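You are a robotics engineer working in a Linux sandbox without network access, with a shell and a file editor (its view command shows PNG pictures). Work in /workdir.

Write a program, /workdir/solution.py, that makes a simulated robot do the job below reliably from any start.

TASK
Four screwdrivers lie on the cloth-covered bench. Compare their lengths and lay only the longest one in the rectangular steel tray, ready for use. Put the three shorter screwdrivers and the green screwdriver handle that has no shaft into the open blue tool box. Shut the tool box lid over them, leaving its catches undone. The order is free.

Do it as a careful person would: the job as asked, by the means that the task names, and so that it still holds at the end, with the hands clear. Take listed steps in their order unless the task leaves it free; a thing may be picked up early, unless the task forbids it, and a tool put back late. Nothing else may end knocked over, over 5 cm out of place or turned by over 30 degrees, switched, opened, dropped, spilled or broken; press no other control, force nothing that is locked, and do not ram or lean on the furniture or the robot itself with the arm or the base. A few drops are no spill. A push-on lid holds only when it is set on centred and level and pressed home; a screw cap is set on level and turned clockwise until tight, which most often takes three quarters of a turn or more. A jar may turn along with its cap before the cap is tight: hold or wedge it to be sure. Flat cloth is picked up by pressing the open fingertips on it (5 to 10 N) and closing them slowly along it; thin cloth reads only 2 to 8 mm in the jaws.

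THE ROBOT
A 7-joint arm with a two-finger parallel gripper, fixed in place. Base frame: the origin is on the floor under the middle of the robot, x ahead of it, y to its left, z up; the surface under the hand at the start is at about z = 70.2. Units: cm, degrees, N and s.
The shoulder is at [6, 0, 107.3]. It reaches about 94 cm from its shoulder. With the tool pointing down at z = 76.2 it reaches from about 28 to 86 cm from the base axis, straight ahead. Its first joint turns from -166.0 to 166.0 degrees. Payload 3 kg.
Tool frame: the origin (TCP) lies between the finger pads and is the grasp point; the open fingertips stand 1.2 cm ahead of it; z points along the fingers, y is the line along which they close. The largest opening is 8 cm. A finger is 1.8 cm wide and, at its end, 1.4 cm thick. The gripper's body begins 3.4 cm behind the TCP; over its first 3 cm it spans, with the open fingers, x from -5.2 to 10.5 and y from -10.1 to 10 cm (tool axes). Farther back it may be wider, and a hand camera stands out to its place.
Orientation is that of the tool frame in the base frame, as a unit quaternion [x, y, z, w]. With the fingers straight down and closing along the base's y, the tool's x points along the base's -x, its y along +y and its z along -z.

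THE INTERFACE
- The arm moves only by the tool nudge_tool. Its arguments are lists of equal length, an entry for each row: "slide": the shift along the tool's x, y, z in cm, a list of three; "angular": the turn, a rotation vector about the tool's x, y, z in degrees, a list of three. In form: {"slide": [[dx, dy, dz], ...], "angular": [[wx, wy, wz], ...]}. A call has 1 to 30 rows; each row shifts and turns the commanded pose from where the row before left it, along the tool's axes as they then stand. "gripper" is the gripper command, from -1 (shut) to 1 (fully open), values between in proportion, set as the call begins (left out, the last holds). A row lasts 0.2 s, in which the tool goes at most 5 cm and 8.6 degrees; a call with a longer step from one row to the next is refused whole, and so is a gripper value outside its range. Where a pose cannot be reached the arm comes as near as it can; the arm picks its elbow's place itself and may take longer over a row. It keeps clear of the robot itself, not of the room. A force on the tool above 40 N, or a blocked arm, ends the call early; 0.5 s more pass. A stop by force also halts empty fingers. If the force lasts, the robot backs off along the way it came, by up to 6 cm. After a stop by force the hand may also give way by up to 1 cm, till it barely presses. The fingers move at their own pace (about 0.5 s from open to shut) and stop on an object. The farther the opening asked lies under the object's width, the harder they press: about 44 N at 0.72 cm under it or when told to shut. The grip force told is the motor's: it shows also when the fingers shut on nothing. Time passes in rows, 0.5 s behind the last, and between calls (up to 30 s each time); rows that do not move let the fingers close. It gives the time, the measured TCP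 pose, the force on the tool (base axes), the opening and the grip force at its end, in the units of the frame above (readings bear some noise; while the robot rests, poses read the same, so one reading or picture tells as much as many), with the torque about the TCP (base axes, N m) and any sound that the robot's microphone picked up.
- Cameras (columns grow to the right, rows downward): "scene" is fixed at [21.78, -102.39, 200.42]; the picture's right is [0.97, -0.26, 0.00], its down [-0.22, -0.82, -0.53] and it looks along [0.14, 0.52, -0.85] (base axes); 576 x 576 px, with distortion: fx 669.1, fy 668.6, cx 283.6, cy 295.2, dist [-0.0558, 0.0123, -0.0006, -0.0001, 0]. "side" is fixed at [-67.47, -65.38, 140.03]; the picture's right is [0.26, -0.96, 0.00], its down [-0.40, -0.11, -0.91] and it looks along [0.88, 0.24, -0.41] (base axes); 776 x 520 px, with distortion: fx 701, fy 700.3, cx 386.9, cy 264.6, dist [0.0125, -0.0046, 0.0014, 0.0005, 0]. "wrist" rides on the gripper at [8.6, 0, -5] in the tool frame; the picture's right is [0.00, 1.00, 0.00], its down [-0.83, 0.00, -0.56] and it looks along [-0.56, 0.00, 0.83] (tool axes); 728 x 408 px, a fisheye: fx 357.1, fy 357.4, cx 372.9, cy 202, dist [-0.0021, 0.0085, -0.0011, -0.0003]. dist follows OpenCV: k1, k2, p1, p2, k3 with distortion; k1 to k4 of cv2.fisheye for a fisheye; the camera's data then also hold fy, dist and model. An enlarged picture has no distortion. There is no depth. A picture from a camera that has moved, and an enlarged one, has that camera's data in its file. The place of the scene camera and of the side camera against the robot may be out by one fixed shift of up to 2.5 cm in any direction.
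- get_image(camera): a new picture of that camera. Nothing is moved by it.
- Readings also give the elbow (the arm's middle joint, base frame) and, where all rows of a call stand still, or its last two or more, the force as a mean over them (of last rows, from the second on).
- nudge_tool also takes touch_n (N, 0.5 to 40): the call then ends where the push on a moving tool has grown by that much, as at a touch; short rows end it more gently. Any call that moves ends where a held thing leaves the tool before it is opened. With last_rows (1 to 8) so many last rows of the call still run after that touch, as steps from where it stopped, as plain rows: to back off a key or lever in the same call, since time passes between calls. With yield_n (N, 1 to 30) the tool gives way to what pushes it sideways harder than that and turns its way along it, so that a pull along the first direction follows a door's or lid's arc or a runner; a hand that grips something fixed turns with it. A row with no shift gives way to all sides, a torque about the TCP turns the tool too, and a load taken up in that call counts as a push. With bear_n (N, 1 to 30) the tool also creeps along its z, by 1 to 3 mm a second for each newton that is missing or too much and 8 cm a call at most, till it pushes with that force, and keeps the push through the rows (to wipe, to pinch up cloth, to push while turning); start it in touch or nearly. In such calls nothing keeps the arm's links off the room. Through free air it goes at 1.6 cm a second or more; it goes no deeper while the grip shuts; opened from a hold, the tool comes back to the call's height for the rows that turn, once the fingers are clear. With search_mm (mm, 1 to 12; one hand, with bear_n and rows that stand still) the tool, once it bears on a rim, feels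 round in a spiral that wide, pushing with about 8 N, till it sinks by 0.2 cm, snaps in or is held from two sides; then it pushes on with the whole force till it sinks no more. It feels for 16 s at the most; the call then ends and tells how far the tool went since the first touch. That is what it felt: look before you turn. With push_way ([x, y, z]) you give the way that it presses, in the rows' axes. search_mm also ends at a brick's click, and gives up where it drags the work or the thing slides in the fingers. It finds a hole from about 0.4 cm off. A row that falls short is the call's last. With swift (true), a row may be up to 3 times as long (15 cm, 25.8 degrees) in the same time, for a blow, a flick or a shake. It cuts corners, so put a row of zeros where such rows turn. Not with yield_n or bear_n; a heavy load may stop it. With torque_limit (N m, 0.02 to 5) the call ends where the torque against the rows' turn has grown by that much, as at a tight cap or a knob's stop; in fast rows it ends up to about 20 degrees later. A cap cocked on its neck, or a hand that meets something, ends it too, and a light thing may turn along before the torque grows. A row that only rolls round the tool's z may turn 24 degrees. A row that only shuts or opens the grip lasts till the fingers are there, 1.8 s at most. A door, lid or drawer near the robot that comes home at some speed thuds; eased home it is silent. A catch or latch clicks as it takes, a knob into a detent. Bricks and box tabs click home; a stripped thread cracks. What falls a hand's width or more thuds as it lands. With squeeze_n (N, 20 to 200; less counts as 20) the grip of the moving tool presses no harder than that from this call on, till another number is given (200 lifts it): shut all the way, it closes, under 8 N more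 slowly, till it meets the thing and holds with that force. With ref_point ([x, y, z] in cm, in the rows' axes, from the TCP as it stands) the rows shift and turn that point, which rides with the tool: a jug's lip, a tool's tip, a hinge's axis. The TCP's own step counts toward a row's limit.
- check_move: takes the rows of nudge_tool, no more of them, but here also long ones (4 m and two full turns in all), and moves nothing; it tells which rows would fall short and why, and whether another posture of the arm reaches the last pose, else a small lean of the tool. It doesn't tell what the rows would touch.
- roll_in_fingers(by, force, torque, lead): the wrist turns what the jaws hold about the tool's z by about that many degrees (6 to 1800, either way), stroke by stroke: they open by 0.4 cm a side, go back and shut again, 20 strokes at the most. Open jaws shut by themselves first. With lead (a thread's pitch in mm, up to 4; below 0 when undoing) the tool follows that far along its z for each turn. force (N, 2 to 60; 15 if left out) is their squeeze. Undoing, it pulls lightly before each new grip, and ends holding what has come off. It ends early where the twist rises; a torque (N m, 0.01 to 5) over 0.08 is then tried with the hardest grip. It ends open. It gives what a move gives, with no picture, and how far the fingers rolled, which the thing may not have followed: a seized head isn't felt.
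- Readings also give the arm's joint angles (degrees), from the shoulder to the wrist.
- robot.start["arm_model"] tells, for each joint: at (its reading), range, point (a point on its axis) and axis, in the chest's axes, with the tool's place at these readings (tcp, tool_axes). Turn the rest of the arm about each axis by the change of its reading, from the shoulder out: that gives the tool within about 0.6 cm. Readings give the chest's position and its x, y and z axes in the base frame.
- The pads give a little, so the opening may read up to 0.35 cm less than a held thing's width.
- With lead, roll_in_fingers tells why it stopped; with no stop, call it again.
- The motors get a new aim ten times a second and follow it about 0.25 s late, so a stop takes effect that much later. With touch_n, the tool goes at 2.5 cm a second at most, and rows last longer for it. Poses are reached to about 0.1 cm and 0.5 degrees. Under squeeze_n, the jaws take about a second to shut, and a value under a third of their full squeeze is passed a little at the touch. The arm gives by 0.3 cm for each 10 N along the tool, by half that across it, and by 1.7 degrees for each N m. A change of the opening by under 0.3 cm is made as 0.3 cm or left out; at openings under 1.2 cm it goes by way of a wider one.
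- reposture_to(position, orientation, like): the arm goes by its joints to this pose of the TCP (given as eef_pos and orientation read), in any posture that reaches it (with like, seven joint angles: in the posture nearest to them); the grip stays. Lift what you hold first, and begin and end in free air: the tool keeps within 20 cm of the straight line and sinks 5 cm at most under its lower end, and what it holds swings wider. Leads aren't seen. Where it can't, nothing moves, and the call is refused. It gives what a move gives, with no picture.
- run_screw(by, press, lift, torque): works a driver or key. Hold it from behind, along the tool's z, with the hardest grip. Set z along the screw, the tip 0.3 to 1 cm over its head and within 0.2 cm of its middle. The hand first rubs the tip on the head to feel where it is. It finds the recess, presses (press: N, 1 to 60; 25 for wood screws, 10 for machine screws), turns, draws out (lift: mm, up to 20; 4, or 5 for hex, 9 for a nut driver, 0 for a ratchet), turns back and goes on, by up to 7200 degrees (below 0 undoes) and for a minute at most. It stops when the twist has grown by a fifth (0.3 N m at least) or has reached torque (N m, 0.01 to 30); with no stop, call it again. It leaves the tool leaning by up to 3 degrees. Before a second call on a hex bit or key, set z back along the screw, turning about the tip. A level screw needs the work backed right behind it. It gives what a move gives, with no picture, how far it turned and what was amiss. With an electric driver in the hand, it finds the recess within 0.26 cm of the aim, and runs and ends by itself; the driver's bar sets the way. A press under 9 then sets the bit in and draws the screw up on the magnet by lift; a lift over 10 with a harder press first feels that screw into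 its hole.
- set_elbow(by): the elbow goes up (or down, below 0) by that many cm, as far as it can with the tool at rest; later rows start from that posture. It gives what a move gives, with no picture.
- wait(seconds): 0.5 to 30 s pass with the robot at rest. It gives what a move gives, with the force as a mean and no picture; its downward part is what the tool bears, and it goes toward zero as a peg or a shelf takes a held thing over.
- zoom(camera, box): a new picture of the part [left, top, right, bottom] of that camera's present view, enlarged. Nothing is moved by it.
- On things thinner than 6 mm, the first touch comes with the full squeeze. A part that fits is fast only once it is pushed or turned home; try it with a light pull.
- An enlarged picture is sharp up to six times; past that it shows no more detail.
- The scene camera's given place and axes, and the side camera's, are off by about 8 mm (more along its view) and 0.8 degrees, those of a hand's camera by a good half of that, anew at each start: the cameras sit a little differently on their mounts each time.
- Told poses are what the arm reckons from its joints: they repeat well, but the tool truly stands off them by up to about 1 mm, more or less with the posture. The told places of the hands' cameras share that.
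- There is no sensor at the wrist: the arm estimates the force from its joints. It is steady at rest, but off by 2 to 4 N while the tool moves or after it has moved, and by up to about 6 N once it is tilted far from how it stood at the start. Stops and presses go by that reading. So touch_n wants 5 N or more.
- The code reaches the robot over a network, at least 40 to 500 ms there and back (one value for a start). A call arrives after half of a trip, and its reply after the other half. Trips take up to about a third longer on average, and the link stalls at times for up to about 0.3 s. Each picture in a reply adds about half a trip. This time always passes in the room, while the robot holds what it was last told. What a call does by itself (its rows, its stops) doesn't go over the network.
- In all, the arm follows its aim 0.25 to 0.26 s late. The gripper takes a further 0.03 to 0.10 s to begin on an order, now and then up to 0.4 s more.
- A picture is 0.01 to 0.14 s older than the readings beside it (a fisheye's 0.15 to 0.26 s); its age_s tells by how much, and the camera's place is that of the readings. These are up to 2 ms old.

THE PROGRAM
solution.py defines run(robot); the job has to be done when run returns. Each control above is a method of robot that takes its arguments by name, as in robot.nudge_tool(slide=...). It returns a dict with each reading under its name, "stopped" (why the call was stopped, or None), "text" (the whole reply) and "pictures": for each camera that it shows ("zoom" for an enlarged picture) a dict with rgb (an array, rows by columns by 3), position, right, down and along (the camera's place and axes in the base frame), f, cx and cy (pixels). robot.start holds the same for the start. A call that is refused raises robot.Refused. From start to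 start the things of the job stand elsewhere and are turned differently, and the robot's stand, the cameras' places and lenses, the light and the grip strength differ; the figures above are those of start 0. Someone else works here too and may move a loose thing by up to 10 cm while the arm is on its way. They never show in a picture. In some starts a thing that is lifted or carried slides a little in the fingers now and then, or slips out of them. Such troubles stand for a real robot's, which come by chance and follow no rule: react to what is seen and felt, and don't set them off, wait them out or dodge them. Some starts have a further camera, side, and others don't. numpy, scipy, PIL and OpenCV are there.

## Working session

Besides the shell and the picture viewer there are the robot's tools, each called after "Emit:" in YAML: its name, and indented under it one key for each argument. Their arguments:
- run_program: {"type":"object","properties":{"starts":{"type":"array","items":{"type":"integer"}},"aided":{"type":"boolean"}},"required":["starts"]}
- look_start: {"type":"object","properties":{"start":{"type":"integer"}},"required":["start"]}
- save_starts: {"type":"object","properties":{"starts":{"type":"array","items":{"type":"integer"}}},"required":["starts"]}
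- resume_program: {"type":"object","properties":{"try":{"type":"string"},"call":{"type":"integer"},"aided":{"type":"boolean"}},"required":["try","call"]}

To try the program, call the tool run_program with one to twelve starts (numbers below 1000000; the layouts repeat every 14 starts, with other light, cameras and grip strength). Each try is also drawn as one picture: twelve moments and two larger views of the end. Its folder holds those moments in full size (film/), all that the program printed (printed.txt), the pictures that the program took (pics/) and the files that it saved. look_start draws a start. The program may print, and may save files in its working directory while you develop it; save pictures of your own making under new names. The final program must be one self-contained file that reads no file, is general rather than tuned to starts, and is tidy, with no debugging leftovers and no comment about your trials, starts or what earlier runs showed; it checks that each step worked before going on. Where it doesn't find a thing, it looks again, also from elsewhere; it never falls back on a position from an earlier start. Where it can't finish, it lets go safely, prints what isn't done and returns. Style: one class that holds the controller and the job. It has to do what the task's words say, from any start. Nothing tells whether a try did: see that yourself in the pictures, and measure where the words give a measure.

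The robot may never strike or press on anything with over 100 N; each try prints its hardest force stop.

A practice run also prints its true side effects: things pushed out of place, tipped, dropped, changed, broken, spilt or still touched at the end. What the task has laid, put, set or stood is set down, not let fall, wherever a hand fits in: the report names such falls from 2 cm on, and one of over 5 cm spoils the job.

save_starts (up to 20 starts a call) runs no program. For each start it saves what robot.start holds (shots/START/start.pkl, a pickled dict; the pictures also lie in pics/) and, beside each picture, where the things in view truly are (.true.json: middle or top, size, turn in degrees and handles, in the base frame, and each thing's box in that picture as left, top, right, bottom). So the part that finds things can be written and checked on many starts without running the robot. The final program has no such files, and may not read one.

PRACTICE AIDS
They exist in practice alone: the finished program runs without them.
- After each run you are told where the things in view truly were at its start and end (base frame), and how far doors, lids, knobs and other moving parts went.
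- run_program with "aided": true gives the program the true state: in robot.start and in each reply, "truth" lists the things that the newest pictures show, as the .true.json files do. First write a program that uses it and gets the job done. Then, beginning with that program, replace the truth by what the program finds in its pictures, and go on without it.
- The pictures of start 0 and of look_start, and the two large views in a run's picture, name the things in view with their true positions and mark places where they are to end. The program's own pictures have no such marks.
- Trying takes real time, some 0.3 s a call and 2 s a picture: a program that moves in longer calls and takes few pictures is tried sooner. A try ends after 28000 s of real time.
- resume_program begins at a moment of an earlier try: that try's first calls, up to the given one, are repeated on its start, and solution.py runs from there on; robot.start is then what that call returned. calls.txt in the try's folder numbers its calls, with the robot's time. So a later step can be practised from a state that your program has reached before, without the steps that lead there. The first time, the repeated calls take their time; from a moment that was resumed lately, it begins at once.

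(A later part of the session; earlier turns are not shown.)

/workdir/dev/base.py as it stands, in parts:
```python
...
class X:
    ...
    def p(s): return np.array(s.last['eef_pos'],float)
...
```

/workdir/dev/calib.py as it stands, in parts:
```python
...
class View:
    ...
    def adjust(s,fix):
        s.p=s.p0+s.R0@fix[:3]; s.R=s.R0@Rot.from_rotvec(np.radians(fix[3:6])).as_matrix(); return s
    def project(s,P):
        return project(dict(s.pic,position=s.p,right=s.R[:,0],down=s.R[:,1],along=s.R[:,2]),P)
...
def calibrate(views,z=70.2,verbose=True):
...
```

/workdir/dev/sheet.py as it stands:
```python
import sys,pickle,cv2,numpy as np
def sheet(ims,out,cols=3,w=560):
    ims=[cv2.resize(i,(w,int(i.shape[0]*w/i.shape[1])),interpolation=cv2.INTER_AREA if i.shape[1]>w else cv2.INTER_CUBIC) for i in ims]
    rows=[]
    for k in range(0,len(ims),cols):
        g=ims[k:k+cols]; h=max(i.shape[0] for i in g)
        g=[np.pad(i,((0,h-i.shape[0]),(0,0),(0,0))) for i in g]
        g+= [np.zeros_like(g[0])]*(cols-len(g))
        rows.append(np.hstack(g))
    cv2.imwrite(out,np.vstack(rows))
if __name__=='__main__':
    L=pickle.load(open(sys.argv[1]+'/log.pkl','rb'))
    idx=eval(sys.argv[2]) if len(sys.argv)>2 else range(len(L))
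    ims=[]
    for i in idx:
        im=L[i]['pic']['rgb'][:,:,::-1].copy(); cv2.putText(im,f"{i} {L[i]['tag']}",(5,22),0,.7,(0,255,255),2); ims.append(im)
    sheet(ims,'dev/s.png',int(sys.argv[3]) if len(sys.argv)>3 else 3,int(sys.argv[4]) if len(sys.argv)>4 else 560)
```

```bash
cd /workdir && cat dev/calib.py && cat dev/stereo.py && cat dev/e6.py
```

```text
import sys; sys.path.insert(0,'/workdir/dev')
from base import *
from scipy.optimize import least_squares
class View:
    def __init__(s,pic,fix=None):
        s.pic=pic; s.rgb=pic['rgb']; s.p0=np.array(pic['position'],float)
        s.R0=Rot.from_matrix(np.array([pic['right'],pic['down'],pic['along']]).T).as_matrix()
        s.f=np.array([pic['f'],pic.get('fy',pic['f'])]); s.c=np.array([pic['cx'],pic['cy']]); s.d=pic.get('dist'); s.model=pic.get('model')
        s.adjust(np.zeros(6) if fix is None else fix)
    def adjust(s,fix):
        s.p=s.p0+s.R0@fix[:3]; s.R=s.R0@Rot.from_rotvec(np.radians(fix[3:6])).as_matrix(); return s
    def project(s,P):
        return project(dict(s.pic,position=s.p,right=s.R[:,0],down=s.R[:,1],along=s.R[:,2]),P)
    def local(s,uv):
        a=(np.asarray(uv,float)-s.c)/s.f
        if s.model=='fisheye':
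            r=np.linalg.norm(a,axis=-1,keepdims=True)+1e-12; t=r.copy(); d=s.d
            for _ in range(6): t2=t*t; t=r/(1+t2*(d[0]+t2*(d[1]+t2*(d[2]+t2*d[3]))))
            return np.concatenate([a/r*np.sin(t),np.cos(t)],-1)
        if s.d is not None:
            a=cv2.undistortPoints(a.reshape(-1,1,2),np.eye(3),np.array(s.d)).reshape(a.shape)
        v=np.concatenate([a,np.ones_like(a[...,:1])],-1); return v/np.linalg.norm(v,axis=-1,keepdims=True)
    def ray(s,uv): return s.local(uv)@s.R.T
    def hit(s,uv,z):
        r=s.ray(uv); return s.p+r*((z-s.p[2])/r[...,2:])
    def ortho(s,x0,x1,y0,y1,z,res):
        X,Y=np.meshgrid(np.arange(x0,x1,res),np.arange(y0,y1,res),indexing='ij')
        P=np.stack([X,Y,np.full_like(X,z)],-1); uv=s.project(P).astype(np.float32)
        H,W=s.rgb.shape[:2]; ok=(uv[...,0]>0)&(uv[...,0]<W-1)&(uv[...,1]>0)&(uv[...,1]<H-1)&((P-s.p)@s.R[:,2]>0)
        return cv2.remap(s.rgb,uv[...,0],uv[...,1],cv2.INTER_LINEAR),ok,uv
def calibrate(views,z=70.2,verbose=True):
    res=.2; x0,x1,y0,y1=10,80,-90,30; fix=np.zeros(7)
    for rnd,(rad) in enumerate([12,4]):
        O=[]
        for v in views:
            im,ok,uv=v.adjust(fix).ortho(x0,x1,y0,y1,z+fix[6],res)
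            X,Y=np.meshgrid(np.arange(x0,x1,res),np.arange(y0,y1,res),indexing='ij')
            ok&=np.hypot(X-v.p[0],Y-v.p[1])<1.2*(v.p[2]-z)
            ok&=uv[...,1]<300
            g=cv2.GaussianBlur(im[...,1].astype(np.float32),(0,0),1.0)
            O.append((g,cv2.erode(ok.astype(np.uint8),np.ones((2*(rad+12)+1,)*2,np.uint8),borderValue=0),uv))
        M=[]
        for i in range(len(views)):
            pts=cv2.goodFeaturesToTrack(O[i][0],120,.02,12,mask=O[i][1],blockSize=7)
            if pts is None: continue
            for j in range(i+1,len(views)):
                for c,r in pts[:,0].astype(int):
                    if not O[j][1][r,c]: continue
                    T=O[i][0][r-12:r+13,c-12:c+13]; S=O[j][0][r-12-rad:r+13+rad,c-12-rad:c+13+rad]
                    m=cv2.matchTemplate(S,T,cv2.TM_CCOEFF_NORMED); a,b=np.unravel_index(m.argmax(),m.shape)
                    if m[a,b]<.93 or min(a,b)==0 or max(a,b)==2*rad: continue
                    da=.5*(m[a-1,b]-m[a+1,b])/(m[a-1,b]-2*m[a,b]+m[a+1,b]); db=.5*(m[a,b-1]-m[a,b+1])/(m[a,b-1]-2*m[a,b]+m[a,b+1])
                    A=np.array([x0+r*res,y0+c*res,z+fix[6]]); B=A+[(a-rad+da)*res,(b-rad+db)*res,0]
                    M.append((i,j,(A-views[i].p)@views[i].R,(B-views[j].p)@views[j].R))
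        I=np.array([m[0] for m in M]);J=np.array([m[1] for m in M]);A=np.array([m[2] for m in M]);B=np.array([m[3] for m in M])
        P0=np.array([v.p0 for v in views]);R0=np.array([v.R0 for v in views])
        def resid(f):
            P=P0+R0@f[:3]; R=R0@Rot.from_rotvec(np.radians(f[3:6])).as_matrix()
            def h(I,A):
                r=np.einsum('nij,nj->ni',R[I],A); return (P[I]+r*((z+f[6]-P[I,2])/r[:,2])[:,None])[:,:2]
            return np.r_[(h(I,A)-h(J,B)).ravel(),f*[.1,.1,.1,.1,.1,.1,.1]]
        r0=resid(fix); fix=least_squares(resid,fix,loss='soft_l1',f_scale=.1).x; fix=least_squares(resid,fix,loss='cauchy',f_scale=.08).x
        if verbose: print(len(M),'before',np.median(abs(r0)).round(3),'after',np.median(abs(resid(fix))).round(3),fix.round(2))
    for v in views: v.adjust(fix)
    return fix
def tri(obs):
    A=np.zeros((3,3));b=np.zeros(3)
    for v,uv in obs:
        r=v.ray(np.array(uv,float)); M=np.eye(3)-np.outer(r,r); A+=M; b+=M@v.p
    P=np.linalg.solve(A,b); return P.round(2),[np.linalg.norm(v.project(P)-uv).round(1) for v,uv in obs]
if __name__=='__main__':
    L=pickle.load(open('runs/003_start0/log.pkl','rb'))
    for idx in ([4,5,6,7,8,9,17,19,21,23,25,27],[4,5,6,7,9],[4,5,6]):
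        t=time.time(); calibrate([View(L[i]['pic']) for i in idx]); print(time.time()-t)
    print({k:v for k,v in L[20]['pic'].items() if k!='rgb'},L[20]['pic']['rgb'].shape); print({k:v for k,v in L[19]['pic'].items() if k!='rgb'})
    for l in L[4:8]:
        v=View(l['pic']); print((l['R'].T@(v.p0-l['p'])).round(2),(l['R'].T@v.R0[:,2]).round(3))
from calib import *
from sheet import sheet
from scipy import ndimage as ndi
def usable(v):
    H,W=v.rgb.shape[:2]; r,c=np.mgrid[:H,:W]
    d=v.local(np.stack([c,r],-1))
    # fingers: below the line of the finger tips, left and right of the gap
    el=d[...,1]/np.maximum(d[...,2],1e-3); az=np.abs(d[...,0])/np.maximum(d[...,2],1e-3)
    return ~((el>.26)&(az>.33)&(az<.62+1.15*(el-.26)))&(d[...,2]>.47)
def cloud(a,b,mask,f=260):
    B=np.linalg.norm(b.p-a.p); ex=(b.p-a.p)/B; ez=a.R[:,2]+b.R[:,2]; ez=unit(ez-ex*(ez@ex)); R=np.array([ex,np.cross(ez,ex),ez]).T
    nd=int(np.ceil(f*B/17/16))*16; W,H=2*int(1.15*f),2*int(.7*f)
    r,c=np.mgrid[:H,-nd:W]; D=np.stack([(c-W/2)/f,(r-H/2)/f,np.ones(c.shape)],-1)@R.T
    ims=[];oks=[]
    for v in (a,b):
        uv=v.project(v.p+D).astype(np.float32)
        ims.append(cv2.remap(cv2.GaussianBlur(v.rgb,(0,0),.8),uv[...,0],uv[...,1],cv2.INTER_LINEAR)); oks.append(cv2.remap(mask.astype(np.uint8),uv[...,0],uv[...,1],cv2.INTER_NEAREST)>0)
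    both=oks[0]&oks[1]; ims=[np.clip(255*np.sqrt(i/255.*(80/i[both].mean())),0,255).astype(np.uint8) for i in ims]
    sg=cv2.StereoSGBM_create(0,nd,5,P1=600,P2=4000,disp12MaxDiff=1,preFilterCap=31,uniquenessRatio=12,speckleWindowSize=120,speckleRange=1,mode=cv2.STEREO_SGBM_MODE_HH)
    d=sg.compute(*ims)/16.
    c2=np.clip(c+nd-d.round().astype(int),0,W+nd-1)
    ok=(d>4)&oks[0]&oks[1][r,c2]
    P=a.p+D*(f*B/np.maximum(d,1))[...,None]
    return P,ok,ims[0]
LO=np.array([10,-95,66.]); SH=(100,135,42)
def occupancy(V,pairs,show=False):
    mask=usable(V[0]); votes=np.zeros(SH,int); ims=[]
    for i,j in pairs:
        P,ok,im=cloud(V[i],V[j],mask)
        if show:
            z=cv2.applyColorMap(np.clip((P[...,2]-66)*7,0,255).astype(np.uint8),cv2.COLORMAP_TURBO); z[~ok]=0; ims.append((z*.7+im[...,::-1]*.3).astype(np.uint8))
        I=np.floor(P[ok]-LO).astype(int); I=I[((I>=0)&(I<SH)).all(1)]
        h=np.zeros(SH,np.float32); np.add.at(h,tuple(I.T),1)
        votes+=ndi.uniform_filter(h,3)*27>=12
    return votes,ims
if __name__=='__main__':
    for run in sys.argv[1:]:
        L=pickle.load(open(run+'/log.pkl','rb'))[:-1]; V=[View(l['pic']) for l in L]
        fix=calibrate([V[i] for i in (0,1,3,5,7,14)]); [v.adjust(fix) for v in V]
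        t=time.time(); votes,ims=occupancy(V,[(i,i+1) for i in range(2,9)]+[(i+1,i) for i in range(10,15)],True); print(time.time()-t)
        Hs=[]
        for k in (1,2,3):
            Hm=((votes>=k)*np.arange(SH[2])).max(2)+LO[2]
            Hs.append(cv2.resize(cv2.applyColorMap(np.clip((Hm-66)*7,0,255).astype(np.uint8),cv2.COLORMAP_TURBO),None,fx=4,fy=4,interpolation=0))
        sheet([ims[i] for i in (1,3,5,7,9,11)]+Hs,'dev/s.png',3,560)
def look(x,az,rad,z,out,turn=0,tag=''):
    a=np.radians(az); c=np.array([6+rad*np.cos(a),rad*np.sin(a),z]); lookc(x,c,az+turn,out,tag)
def lookc(x,c,yaw,out,tag):
    R=down(yaw,out-34); p=np.array(c)-R@[8.6,0,-5]; q,e=Kin(x.r.start).ik(p,R)
    try: x.last=x.r.reposture_to(position=p.tolist(),orientation=Rot.from_matrix(R).as_quat().tolist(),like=q.tolist())
    except x.r.Refused as ex: print('refused',tag,ex); return
    if x.last['stopped']: print(tag,x.last['stopped'])
    x.last=x.r.wait(seconds=.5); x.pic(tag=tag)
def run(robot):
    x=X(robot); T={}; x.last=robot.nudge_tool(slide=[[0,0,0]],angular=[[0,0,0]],gripper=-1)
    look(x,-40,34,112,10,45,'cal'); look(x,-40,40,106,0,-50,'cal')
    for az in range(-72,27,14): look(x,az,40,118,10,0,'near')
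    for az in range(26,-73,-14): look(x,az,47,122,36,0,'far')
    for l in x.log:
        for t in l['truth']: T[t['name']]=t
    lid=T['tool box lid']; piv=np.array(lid['pivot']); ax=np.array(lid['axis']); back=np.cross(ax,[0,0,1.]); c=piv-9.1*back
    lookc(x,[c[0]-24,c[1]-8,116],10,38,'box'); lookc(x,[c[0]-18,c[1]+8,114],-10,34,'box'); lookc(x,[c[0]-14,c[1]-6,112],0,34,'box')
    x.last=robot.nudge_tool(slide=[[0,0,-3]],angular=[[0,0,0]],gripper=1); look(x,-20,40,112,20,0,'mid')
    for n in ['short screwdriver','large screwdriver','thin screwdriver','screwdriver handle','stubby screwdriver']:
        t=T[n]; p=np.array(t['centre']); az=np.degrees(np.arctan2(p[1],p[0]-6)); d=unit([p[0]-6,p[1],0]); r=np.hypot(p[0]-6,p[1])
        off=np.clip(r-45,4,20); lookc(x,p-off*d+[0,0,29],az,np.degrees(np.arctan2(off,29))+5,n)
    x.log.append(T); x.save()
```

View /workdir/start0/pics/000_scene.png

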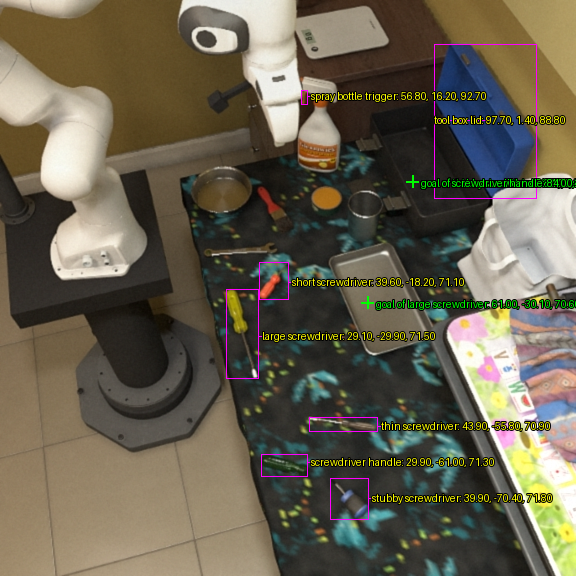

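View /workdir/start0/pics/000_side.png

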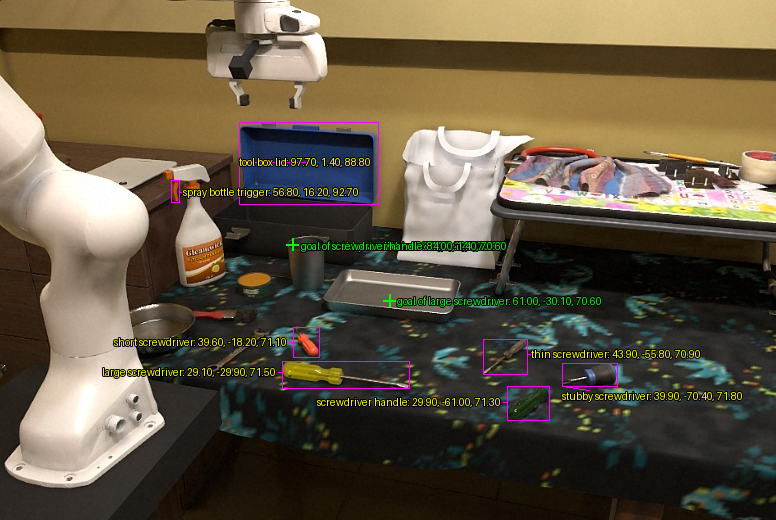

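```bash
cd /workdir && cat dev/sheet.py dev/mosaic.py dev/m7.py dev/truths.py dev/colors.py; python3 - <<'E'
import pickle
L=pickle.load(open('runs/008_start43/log.pkl','rb'))
for k,v in L[-1].items(): print(k,v)
s=pickle.load(open('shots/0/start.pkl','rb'))
print(s.keys()); print(s['arm_model'])
E
```

```text
import sys,pickle,cv2,numpy as np
def sheet(ims,out,cols=3,w=560):
    ims=[cv2.resize(i,(w,int(i.shape[0]*w/i.shape[1])),interpolation=cv2.INTER_AREA if i.shape[1]>w else cv2.INTER_CUBIC) for i in ims]
    rows=[]
    for k in range(0,len(ims),cols):
        g=ims[k:k+cols]; h=max(i.shape[0] for i in g)
        g=[np.pad(i,((0,h-i.shape[0]),(0,0),(0,0))) for i in g]
        g+= [np.zeros_like(g[0])]*(cols-len(g))
        rows.append(np.hstack(g))
    cv2.imwrite(out,np.vstack(rows))
if __name__=='__main__':
    L=pickle.load(open(sys.argv[1]+'/log.pkl','rb'))
    idx=eval(sys.argv[2]) if len(sys.argv)>2 else range(len(L))
    ims=[]
    for i in idx:
        im=L[i]['pic']['rgb'][:,:,::-1].copy(); cv2.putText(im,f"{i} {L[i]['tag']}",(5,22),0,.7,(0,255,255),2); ims.append(im)
    sheet(ims,'dev/s.png',int(sys.argv[3]) if len(sys.argv)>3 else 3,int(sys.argv[4]) if len(sys.argv)>4 else 560)
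from calib import *
from sheet import sheet
import glob
ims=[]
for run in sorted(glob.glob('runs/008_*')):
    L=pickle.load(open(run+'/log.pkl','rb')); T=L.pop(); V=[View(l['pic']) for l in L]
    fix=calibrate([V[i] for i in (0,1,3,5,7,14)],verbose=False); [v.adjust(fix) for v in V]; print(run,fix.round(2))
    row=[]
    for n,i in zip(['short screwdriver','large screwdriver','thin screwdriver','screwdriver handle','stubby screwdriver'],range(22,27)):
        t=T[n]; c=np.array(t['centre']); a=np.radians(t['yaw']); e=np.array([np.cos(a),np.sin(a),0]); f=np.array([-e[1],e[0],0]); h=t['size'][0]/2+1.5
        A,B=np.meshgrid(np.arange(-h,h,.05),np.arange(-2.5,2.5,.05)); P=c+A[...,None]*e+B[...,None]*f
        uv=V[i].project(P).astype(np.float32); im=cv2.remap(V[i].rgb,uv[...,0],uv[...,1],cv2.INTER_CUBIC)
        for s in np.arange(-t['size'][0]/2,t['size'][0]/2+.01,1): im[:4,int((s+h)/.05)]=255
        im[50,:6]=255; im[:12,int((2*h-1.5)/.05)]=255
        row.append(im[...,::-1])
    ims.append(np.hstack(row))
cv2.imwrite('dev/s.png',np.vstack(ims))
from calib import *
from meas import plane
from sheet import sheet
import glob
D=[]
for run in sorted(glob.glob('runs/008_*')):
    L=pickle.load(open(run+'/log.pkl','rb')); T=L.pop(); V=[View(l['pic']) for l in L]
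    fix=calibrate([V[i] for i in (0,1,3,5,7,14,22)],verbose=False); [v.adjust(fix) for v in V]; D.append((V,T))
ims=[]
V,T=D[0]; t=T['tool tray']; a=np.radians(t['yaw']); e=np.array([np.cos(a),np.sin(a),0]); f=np.array([-e[1],e[0],0])
for i in (4,14,21): ims.append(plane(V[i],t['top'][:2]+[73.0],e,f,(-15,15),(-10,10),.05,1.2))
V,T=D[7]; t=T['tool box lid']; piv=np.array(t['pivot']); ax=np.array(t['axis']); back=np.cross(ax,[0,0,1.]); a=np.radians(t['now']); u=-np.cos(a)*back+np.sin(a)*np.array([0,0,1]); n=np.sin(a)*back+np.cos(a)*np.array([0,0,1])
for i in (11,13,21): ims.append(plane(V[i],piv+8.3*n,ax,-u,(-21,21),(-24,4),.07,1.2))
sheet(ims,'dev/s.png',3,600)
# lid outline fit
def model(s):
    n0,u0,u1,hw,r,n1,ins,n2,ins2=s; t=np.radians(np.arange(0,91,30)); P=[]
    for n,d in ((n0,0),(n1,ins),(n2,ins2)):
        for su in (-1,1):
            for sw in (-1,1):
                P.append(np.c_[(u0+u1)/2+su*((u1-u0)/2-d-r+r*np.cos(t)),sw*(hw-d-r+r*np.sin(t)),np.full(4,n)])
    return np.vstack(P)
obs=[]
for V,T in D:
    t=T['tool box lid']; piv=np.array(t['pivot']); ax=unit(t['axis']); back=np.cross(ax,[0,0,1.]); a=np.radians(t['now']); u=-np.cos(a)*back+np.sin(a)*np.array([0,0,1]); n=np.sin(a)*back+np.cos(a)*np.array([0,0,1])
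    for i in (10,11,12,13,18,19,20):
        v=V[i]; l=np.log(cv2.GaussianBlur(v.rgb,(0,0),.8)/np.array([1,1.02,.97])+10); m=((l[...,2]-l[...,1]>.25)&(l[...,2]-l[...,0]>.4)).astype(np.uint8)
        c=max(cv2.findContours(m,cv2.RETR_EXTERNAL,cv2.CHAIN_APPROX_NONE)[0],key=cv2.contourArea)[::6,0].astype(float)
        c=c[(c[:,1]<400)&(c[:,1]>4)&~((c[:,1]>300)&(abs(c[:,0]-373)<120))]
        z=unit(piv+9*u-v.p); x=unit(np.cross(z,[0,0,1])); B=np.array([x,np.cross(z,x),z]).T; r=v.ray(c)@B
        obs.append((np.array([u,ax,n])@B,(piv-v.p)@B,r[:,:2]/r[:,2:],np.linalg.norm(piv+9*u-v.p)))
def res(s):
    M=model(s); out=[]
    for A,o,p,d in obs:
        Q=M@A+o; Q=Q[:,:2]/Q[:,2:]; h=Q[cv2.convexHull(Q.astype(np.float32),returnPoints=False)[:,0]]; e=np.roll(h,-1,0)-h; nn=np.c_[e[:,1],-e[:,0]]/np.linalg.norm(e,axis=1)[:,None]
        out.append((p@nn.T-(h*nn).sum(1)).max(1)*d)
    return np.concatenate(out)
s=np.array([0,.3,18,17.9,1.3,4,.3,4.7,1.]); print(np.median(abs(res(s))))
s=least_squares(res,s,loss='cauchy',f_scale=.15).x; print(s.round(2),np.median(abs(res(s))))
import json,sys
for i in range(20):
    T={}
    for c in ['scene','wrist','side']:
        try:
            for t in json.load(open(f'shots/{i}/pics/000_{c}.true.json'))['things']: T.setdefault(t['name'],t)
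        except Exception as e: pass
    print('---',i)
    for n in sorted(T):
        t=T[n]
        if 'trigger' in n: continue
        print('  ',n,t.get('centre',t.get('top')),t.get('size',''),t.get('yaw',''),t.get('pivot',''),t.get('now',''),t.get('handles','') if 'lid' in n else '')
from calib import *
import glob
S={'short screwdriver':[(1,6.2,.6)],'large screwdriver':[(1,10.5,.8)],'thin screwdriver':[(.8,6.8,.45)],'screwdriver handle':[(1,8.5,.7)],'stubby screwdriver':[(.3,.9,.8),(4.5,5.1,.8)]}
canvas=np.full((900,1100,3),255,np.uint8); col={'short screwdriver':(0,0,255),'large screwdriver':(0,200,220),'thin screwdriver':(20,70,140),'screwdriver handle':(0,160,0),'stubby screwdriver':(255,0,0),'bg':(170,170,170),'lid':(255,0,255)}
def chroma(c,w): 
    l=np.log(c/w+10.); return np.stack([l[...,0]-l[...,1],l[...,2]-l[...,1]],-1)
pts={k:[] for k in col}
for run in sorted(glob.glob('runs/008_*')):
    L=pickle.load(open(run+'/log.pkl','rb')); T=L.pop(); V=[View(l['pic']) for l in L]
    fix=calibrate([V[i] for i in (0,1,3,5,7,14)],verbose=False); [v.adjust(fix) for v in V]
    ws=[]
    for i in (3,4,5,6):
        im,ok,_=V[i].ortho(28,55,-70,-10,70.2,.3); c=im[ok].astype(float); sat=np.ptp(np.log(c+10),axis=1); m=np.median(c[sat<np.percentile(sat,60)],0); ws.append(m)
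    w=np.mean(ws,0); print(run,np.round(ws).tolist(),end=' '); w=w/w.mean()
    pts['bg'].append(chroma(cv2.blur(im,(3,3))[ok].astype(float),w)[::20])
    for n,i0 in zip(S,range(22,27)):
        t=T[n]; c=np.array(t['centre']); a=np.radians(t['yaw']); e=np.array([np.cos(a),np.sin(a),0]); f=np.array([-e[1],e[0],0]); c=c-e*t['size'][0]/2
        best=sorted(range(2,10),key=lambda i:np.linalg.norm(V[i].p-c))[:2]; meds=[]
        for i in best+[i0]:
            for s0,s1,r in S[n]:
                A,B=np.meshgrid(np.arange(s0,s1,.2),np.arange(-r,r+.01,.2)); uv=V[i].project(c+A[...,None]*e+B[...,None]*f).astype(np.float32)
                if uv[...,1].min()<0: continue
                ch=chroma(cv2.remap(cv2.blur(V[i].rgb,(3,3)),uv[...,0],uv[...,1],1).astype(float),w).reshape(-1,2); pts[n].append(ch[::3]); meds.append(np.median(ch,0))
        print(np.mean(meds,0).round(2),end=' ')
    t=T['tool box lid']; u=V[19].project(np.array(t['centre'])).astype(int); ch=chroma(V[19].rgb[u[1]-25:u[1]+25,u[0]-90:u[0]+90].astype(float),w).reshape(-1,2); pts['lid'].append(ch[::60]); print(np.median(ch,0).round(2))
for k in ['bg','lid']+list(S):
    for p in np.vstack(pts[k]): cv2.circle(canvas,(int(500+300*p[0]),int(350-300*p[1])),1,col[k],-1)
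for g in np.arange(-1.5,2,.5): cv2.putText(canvas,str(g),(int(500+300*g),890),0,.5,(0,0,0)); cv2.putText(canvas,str(g),(0,int(350-300*g)),0,.5,(0,0,0))
cv2.line(canvas,(500,0),(500,900),0); cv2.line(canvas,(0,350),(1100,350),0); cv2.imwrite('dev/s.png',canvas)
large screwdriver {'name': 'large screwdriver', 'centre': [30.2, -40.2, 71.5], 'size': [22.7, 2.9, 2.5], 'yaw': -129.0, 'tilt': 0, 'foot_top_z': [70.2, 72.7]}
tool tray {'name': 'tool tray', 'top': [62.2, -39.6, 70.6], 'size': [25.2, 14.2], 'yaw': 167.0}
thin screwdriver {'name': 'thin screwdriver', 'centre': [43.9, -42.2, 70.9], 'size': [14.0, 1.6, 1.4], 'yaw': -81.0, 'tilt': 0, 'foot_top_z': [70.2, 71.5]}
toolbox {'name': 'toolbox', 'top': [84.0, -4.0, 70.6], 'size': [34.6, 16.4], 'yaw': -90.0}
short screwdriver {'name': 'short screwdriver', 'centre': [51.9, -20.3, 71.1], 'size': [11.4, 2.1, 1.8], 'yaw': -42.0, 'tilt': 0, 'foot_top_z': [70.2, 72.0]}
stubby screwdriver {'name': 'stubby screwdriver', 'centre': [35.8, -72.5, 71.8], 'size': [9.5, 3.6, 3.3], 'yaw': -87.0, 'tilt': 0, 'foot_top_z': [70.2, 73.5], 'handles': [[35.6, -69.9, 71.8]]}
screwdriver handle {'name': 'screwdriver handle', 'centre': [29.0, -58.7, 71.3], 'size': [9.2, 2.5, 2.1], 'yaw': 1.0, 'tilt': 0, 'foot_top_z': [70.2, 72.3]}
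tool box lid {'name': 'tool box lid', 'centre': [97.7, -4.0, 88.8], 'handles': [[94.5, -4.0, 98.3]], 'moves': 'turns', 'axis': [0.0, 1.0, 0.0], 'pivot': [93.1, -4.0, 79.6], 'now': 92.6, 'shut_open': [0.0, 105.0]}
spanner {'name': 'spanner', 'centre': [34.0, -13.0, 70.6], 'size': [17.4, 3.0, 0.9], 'yaw': -10.0, 'tilt': 1, 'foot_top_z': [70.0, 71.1], 'handles': [[34.1, -13.1, 70.6]]}
grease brush {'name': 'grease brush', 'centre': [45.0, -3.0, 70.8], 'size': [15.4, 3.6, 1.2], 'yaw': -78.0, 'tilt': 0, 'foot_top_z': [70.2, 71.4], 'handles': [[44.1, 1.4, 70.7]]}
spray bottle trigger {'name': 'spray bottle trigger', 'centre': [56.8, 10.8, 92.7], 'handles': [[56.2, 11.2, 92.2]], 'moves': 'turns', 'axis': [-0.5, -0.87, 0.0], 'pivot': [57.2, 10.6, 95.0], 'now': -0.0, 'shut_open': [0.0, 20.0]}
steel tumbler {'name': 'steel tumbler', 'centre': [64.0, -15.0, 75.2], 'size': [8.0, 7.8, 10.0], 'yaw': -90.0, 'tilt': 0, 'foot_top_z': [70.2, 80.2]}
steel parts dish {'name': 'steel parts dish', 'centre': [33.5, 4.0, 72.3], 'size': [15.0, 14.6, 4.2], 'yaw': -90.0, 'tilt': 0, 'foot_top_z': [70.2, 74.4]}
grease tin {'name': 'grease tin', 'centre': [58.0, -5.0, 71.6], 'size': [7.4, 7.4, 2.9], 'yaw': -80.0, 'tilt': 0, 'foot_top_z': [70.2, 73.1]}
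tool box right catch {'name': 'tool box right catch', 'centre': [72.5, -14.0, 76.7], 'handles': [[70.0, -14.0, 76.9]], 'moves': 'turns', 'axis': [0.0, -1.0, 0.0], 'pivot': [74.7, -14.0, 77.1], 'now': 80.0, 'shut_open': [0.0, 80.0]}
spray bottle {'name': 'spray bottle', 'centre': [60.0, 9.0, 83.7], 'size': [11.1, 5.8, 27.0], 'yaw': -30.0, 'tilt': 0, 'foot_top_z': [70.2, 97.2]}
steel tray {'name': 'steel tray', 'centre': [62.2, -39.6, 71.6], 'size': [27.0, 16.0, 2.8], 'yaw': 167.0, 'tilt': 0, 'foot_top_z': [70.2, 73.0]}
steel plate {'name': 'steel plate', 'centre': [68.5, -5.5, 70.4], 'size': [12.0, 6.0, 0.4], 'yaw': -87.0, 'tilt': 0, 'foot_top_z': [70.2, 70.6]}
tool box left catch {'name': 'tool box left catch', 'centre': [72.5, 6.0, 76.7], 'handles': [[70.0, 6.0, 76.9]], 'moves': 'turns', 'axis': [0.0, -1.0, 0.0], 'pivot': [74.7, 6.0, 77.1], 'now': 80.0, 'shut_open': [0.0, 80.0]}
kitchen scale tare button {'name': 'kitchen scale tare button', 'centre': [65.1, 35.0, 89.9], 'handles': [[65.1, 35.0, 90.1]], 'moves': 'slides', 'axis': [0.0, 0.0, -1.0], 'now': -0.0, 'shut_open': [0.0, 0.2]}
kitchen scale {'name': 'kitchen scale', 'centre': [73.7, 40.5, 88.9], 'size': [17.0, 22.0, 1.8], 'yaw': -90.0, 'tilt': 0, 'foot_top_z': [88.0, 89.8]}
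nut {'name': 'nut', 'centre': [68.7, 56.8, 89.8], 'size': [1.9, 1.6, 0.8], 'yaw': 139.0, 'tilt': 0, 'foot_top_z': [89.4, 90.2]}
washer {'name': 'washer', 'centre': [65.9, 58.2, 89.5], 'size': [2.4, 2.4, 0.3], 'yaw': 128.0, 'tilt': 0, 'foot_top_z': [89.4, 89.7]}
bulb switch rocker {'name': 'bulb switch rocker', 'centre': [91.8, -5.0, 134.3], 'handles': [[91.8, -5.0, 132.3]], 'moves': 'turns', 'axis': [0.0, -1.0, 0.0], 'pivot': [91.9, -5.0, 134.3], 'now': 7.0, 'shut_open': [-7.0, 7.0]}
dict_keys(['stopped', 'text', 't', 'eef_pos', 'orientation', 'force', 'wrist_torque', 'gripper_width', 'grip_force', 'joint angles', 'elbow', 'chest position', 'chest axes', 'pictures', 'arm_model'])
{'at': [-18.18, -32.35, -2.5, 137.12, -1.4, 75.14, -19.98], 'range': [[-164.0, 164.0], [-99.0, 99.0], [-164.0, 164.0], [6.0, 174.0], [-164.0, 164.0], [-33.0, 179.0], [-209.0, 119.0]], 'point': [[6.0, 0.0, 0.0], [6.0, 0.0, 0.0], [-10.06, 5.28, 26.7], [-3.56, 2.76, 31.11], [33.25, -10.8, 29.28], [33.25, -10.8, 29.28], [41.54, -13.81, 18.59]], 'axis': [[0.0, 0.0, 1.0], [0.3121, 0.9501, 0.0], [-0.5083, 0.167, 0.8448], [0.3467, 0.9377, 0.0233], [0.9089, -0.3297, -0.2553], [0.341, 0.9401, -0.0003], [0.0011, -0.0007, -1.0]], 'slides': [False, False, False, False, False, False, False], 'tcp': [41.55, -13.82, 8.59], 'tool_axes': [[-1.0, -0.0008, -0.0011], [-0.0008, 1.0, -0.0007], [0.0011, -0.0007, -1.0]]}
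```

```bash
cd /workdir && cat > dev/m8.py <<'E'
from calib import *
import glob
ims=[]
for run in sorted(glob.glob('runs/008_*')):
    L=pickle.load(open(run+'/log.pkl','rb')); T=L.pop(); V=[View(l['pic']) for l in L]
    fix=calibrate([V[i] for i in (0,1,3,5,7,14)],verbose=False); [v.adjust(fix) for v in V]
    row=[]
    for n in ['short screwdriver','large screwdriver','thin screwdriver','screwdriver handle','stubby screwdriver','spanner']:
        if n not in T: row.append(np.zeros_like(last)); continue
        t=T[n]; c=np.array(t['centre']); a=np.radians(t['yaw']); e=np.array([np.cos(a),np.sin(a),0]); f=np.array([-e[1],e[0],0]); h=t['size'][0]/2+2
        A,B=np.meshgrid(np.arange(-h,h,.07),np.arange(-3,3,.07)); P=c+A[...,None]*e+B[...,None]*f
        S=[]
        for i in range(0,18):
            uv=V[i].project(P).astype(np.float32); im=cv2.remap(V[i].rgb,uv[...,0],uv[...,1],cv2.INTER_CUBIC).astype(float)
            ok=(uv[...,0]>0)&(uv[...,0]<727)&(uv[...,1]>0)&(uv[...,1]<310)&(np.linalg.norm((P-V[i].p)[...,:2],axis=-1)<.8*(V[i].p[2]-70))
            im[~ok]=np.nan; S.append(im)
        im=np.nan_to_num(np.nanmean(S,0)); last=np.clip(255*(im/200)**.7,0,255).astype(np.uint8)[...,::-1]
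        row.append(last)
    ims.append(np.hstack(row))
w=max(i.shape[1] for i in ims)
cv2.imwrite('dev/s.png',np.vstack([np.pad(i,((0,0),(0,w-i.shape[1]),(0,0))) for i in ims]))
E
python3 dev/m8.py 2>&1 | tail -3
```

```text
/workdir/dev/m8.py:17: RuntimeWarning: Mean of empty slice
  im=np.nan_to_num(np.nanmean(S,0)); last=np.clip(255*(im/200)**.7,0,255).astype(np.uint8)[...,::-1]
```

View /workdir/dev/s.png

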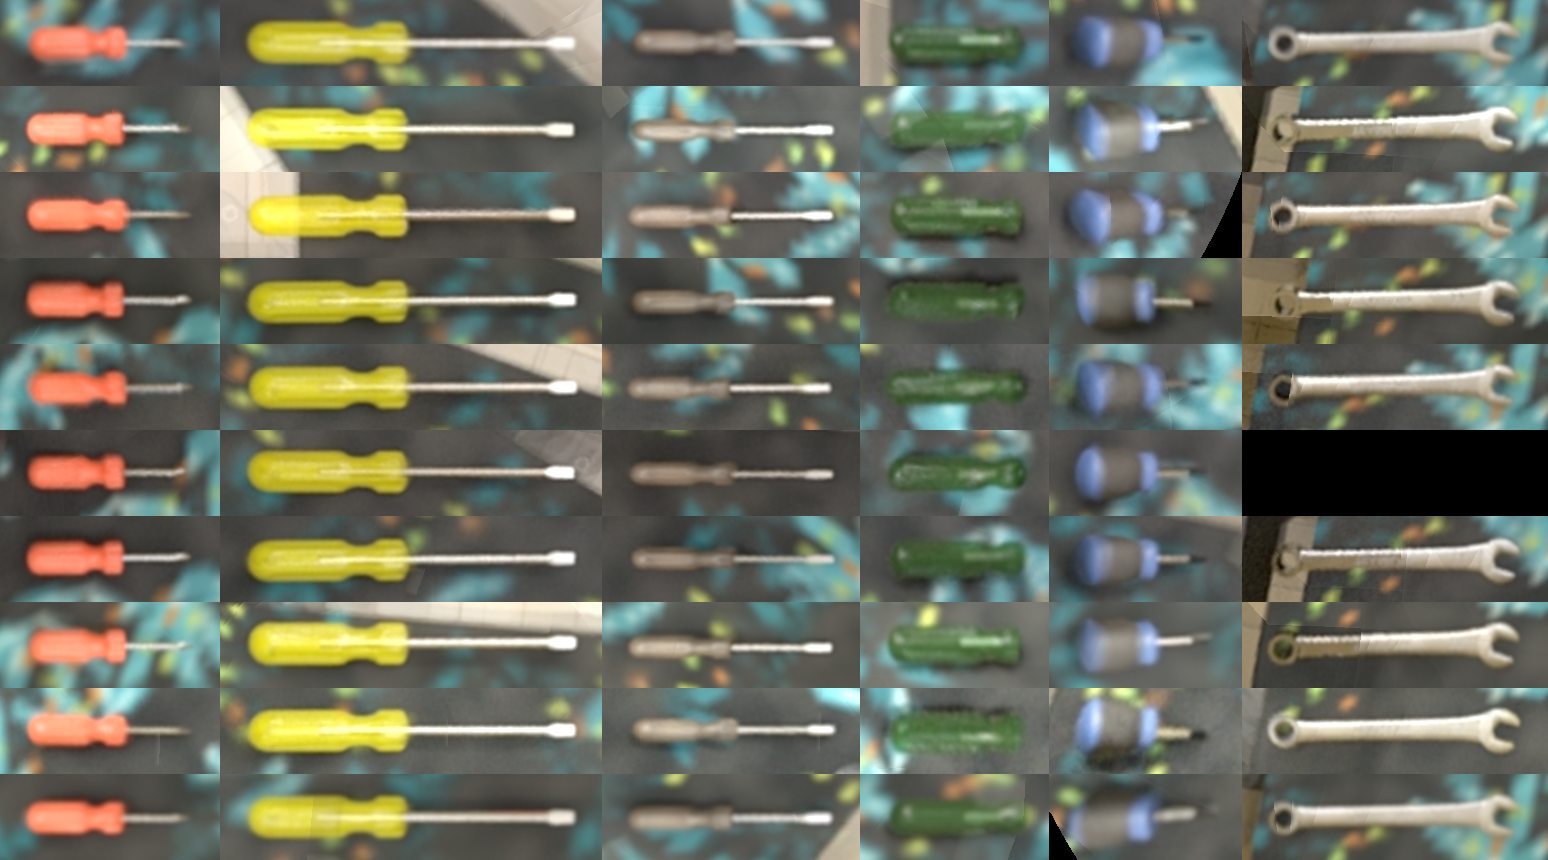

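```bash
cd /workdir && ls runs/008_start43 runs/008_start43/pics | head -40; head -c 1200 runs/008_start43/calls.txt; echo; cat runs/008_start43/pics/$(ls runs/008_start43/pics | grep json | sed -n 6p); du -sh runs; df -h /workdir | tail -1; python3 dev/truths.py | grep -E "^---|stubby|tool tray|toolbox" | head -60
```

```text
runs/008_start43:
calls.txt
film
film.png
log.pkl
pics
printed.txt
solution.py

runs/008_start43/pics:
000_scene.json
000_scene.png
000_side.json
000_side.png
000_wrist.json
000_wrist.png
004_wrist.json
004_wrist.png
008_wrist.json
008_wrist.png
011_wrist.json
011_wrist.png
015_wrist.json
015_wrist.png
018_wrist.json
018_wrist.png
022_wrist.json
022_wrist.png
025_wrist.json
025_wrist.png
029_wrist.json
029_wrist.png
032_wrist.json
032_wrist.png
036_wrist.json
036_wrist.png
039_wrist.json
039_wrist.png
043_wrist.json
043_wrist.png
1 1.3 s nudge_tool
2 3.7 s reposture_to
3 4.8 s wait
4 5.0 s get_image
5 7.3 s reposture_to
6 8.4 s wait
7 8.6 s get_image
8 10.2 s reposture_to
9 11.4 s wait
10 11.6 s get_image
11 13.6 s reposture_to
12 14.7 s wait
13 14.9 s get_image
14 16.3 s reposture_to
15 17.5 s wait
16 17.7 s get_image
17 19.0 s reposture_to
18 20.2 s wait
19 20.4 s get_image
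20 22.1 s reposture_to
21 23.2 s wait
22 23.4 s get_image
23 25.9 s reposture_to
24 27.1 s wait
25 27.3 s get_image
26 29.2 s reposture_to
27 30.4 s wait
28 30.6 s get_image
29 32.7 s reposture_to
30 33.9 s wait
31 34.1 s get_image
32 35.5 s reposture_to
33 36.7 s wait
34 36.8 s get_image
35 38.4 s reposture_to
36 39.5 s wait
37 39.7 s get_image
38 41.2 s reposture_to
39 42.4 s wait
40 42.6 s get_image
41 44.2 s reposture_to
42 45.4 s wait
43 45.5 s get_image
44 47.3 s reposture_to
45 48.7 s wait
46 48.9 s get_image
47 50.4 s reposture_to
48 51.6 s wait
49 51.7 s get_image
50 53.4 s reposture_to
51 54.6 s wait
52 54.7 s get_image
53 56.8 s reposture_to
54 58.0 s wait
55 58.1 s get_image
56 61.6 s reposture_to
57 62.8 s wait
58 62.9 s get_image
59 64.6 s reposture_to
60 65.8 s wait
61 66.0 s get_image
62 68.2 s reposture_to
63 69.4 s wa
{"position": [18.42, -38.06, 118.17], "right": [0.9523, 0.3051, -0.001], "down": [0.3006, -0.9375, 0.1752], "along": [0.0526, -0.1671, -0.9845], "f": 357.1, "cx": 372.9, "cy": 202.0, "fy": 357.4, "dist": [-0.0021, 0.0085, -0.0011, -0.0003], "model": "fisheye", "age_s": 0.186}595M	runs
/dev/vda        252G  2.1G   80G   3% /
--- 0
   stubby screwdriver [39.9, -70.4, 71.8] [9.5, 3.6, 3.3] 115.0   
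   tool tray [61.0, -30.1, 70.6] [25.2, 14.2] -88.0   
   toolbox [84.0, 1.4, 70.6] [34.6, 16.4] -90.0   
--- 1
   stubby screwdriver [35.8, -72.5, 71.8] [9.5, 3.6, 3.3] -87.0   
   tool tray [62.2, -39.6, 70.6] [25.2, 14.2] 167.0   
--- 2
   stubby screwdriver [24.6, -71.1, 71.8] [9.5, 3.6, 3.3] -151.0   
   tool tray [56.1, -30.6, 70.6] [25.2, 14.2] -84.0   
   toolbox [76.6, 8.6, 70.6] [34.6, 16.4] -82.0   
--- 3
   stubby screwdriver [56.5, -65.5, 71.8] [9.5, 3.6, 3.3] -75.0   
   tool tray [63.4, -35.7, 70.6] [25.2, 14.2] 178.0   
--- 4
   stubby screwdriver [37.0, -61.5, 71.8] [9.5, 3.6, 3.3] -30.0   
   tool tray [56.0, -30.0, 70.6] [25.2, 14.2] -88.0   
   toolbox [79.0, 1.5, 70.6] [34.6, 16.4] -90.0   
--- 5
   stubby screwdriver [35.6, -48.3, 71.8] [9.5, 3.6, 3.3] 17.0   
   tool tray [58.7, -33.3, 70.6] [25.2, 14.2] 76.0   
   toolbox [81.8, 5.8, 70.6] [34.6, 16.4] -83.0   
--- 6
   stubby screwdriver [59.5, -52.3, 71.8] [9.5, 3.6, 3.3] -68.0   
   tool tray [62.8, -28.9, 70.6] [25.2, 14.2] 179.0   
   toolbox [84.0, 5.3, 70.6] [34.6, 16.4] -90.0   
--- 7
   stubby screwdriver [49.1, -42.3, 71.8] [9.5, 3.6, 3.3] -30.0   
   tool tray [57.2, -16.9, 70.6] [25.2, 14.2] -92.0   
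   toolbox [81.1, 19.0, 70.6] [34.6, 16.4] -90.0   
--- 8
   stubby screwdriver [23.4, -56.1, 71.8] [9.5, 3.6, 3.3] -102.0   
   tool tray [50.6, -34.1, 70.6] [25.2, 14.2] -106.0   
   toolbox [75.7, 4.0, 70.6] [34.6, 16.4] -90.0   
--- 9
   stubby screwdriver [46.7, -43.1, 71.8] [9.5, 3.6, 3.3] -109.0   
   tool tray [54.0, -27.2, 70.6] [25.2, 14.2] 0.0   
--- 10
   stubby screwdriver [31.5, -77.2, 71.8] [9.5, 3.6, 3.3] -20.0   
   tool tray [62.9, -46.0, 70.6] [25.2, 14.2] -133.0   
   toolbox [84.0, -7.8, 70.6] [34.6, 16.4] -90.0   
--- 11
   stubby screwdriver [48.2, -62.2, 71.8] [9.5, 3.6, 3.3] -130.0   
   tool tray [60.1, -29.5, 70.6] [25.2, 14.2] -102.0   
   toolbox [79.0, 6.0, 70.6] [34.6, 16.4] -90.0   
--- 12
   stubby screwdriver [37.6, -77.5, 71.8] [9.5, 3.6, 3.3] 151.0   
   tool tray [59.4, -30.0, 70.6] [25.2, 14.2] -89.0   
   toolbox [84.0, -0.1, 70.6] [34.6, 16.4] -90.0   
--- 13
   stubby screwdriver [37.5, -64.3, 71.8] [9.5, 3.6, 3.3] -68.0   
   tool tray [57.2, -25.3, 70.6] [25.2, 14.2] 84.0   
   toolbox [75.7, 9.0, 70.6] [34.6, 16.4] -90.0   
--- 14
   stubby screwdriver [39.9, -70.4, 71.8] [9.5, 3.6, 3.3] 115.0   
   tool tray [61.0, -30.1, 70.6] [25.2, 14.2] -88.0   
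--- 15
   stubby screwdriver [35.8, -72.5, 71.8] [9.5, 3.6, 3.3] -87.0   
   tool tray [62.2, -39.6, 70.6] [25.2, 14.2] 167.0   
   toolbox [84.0, -4.0, 70.6] [34.6, 16.4] -90.0   
```

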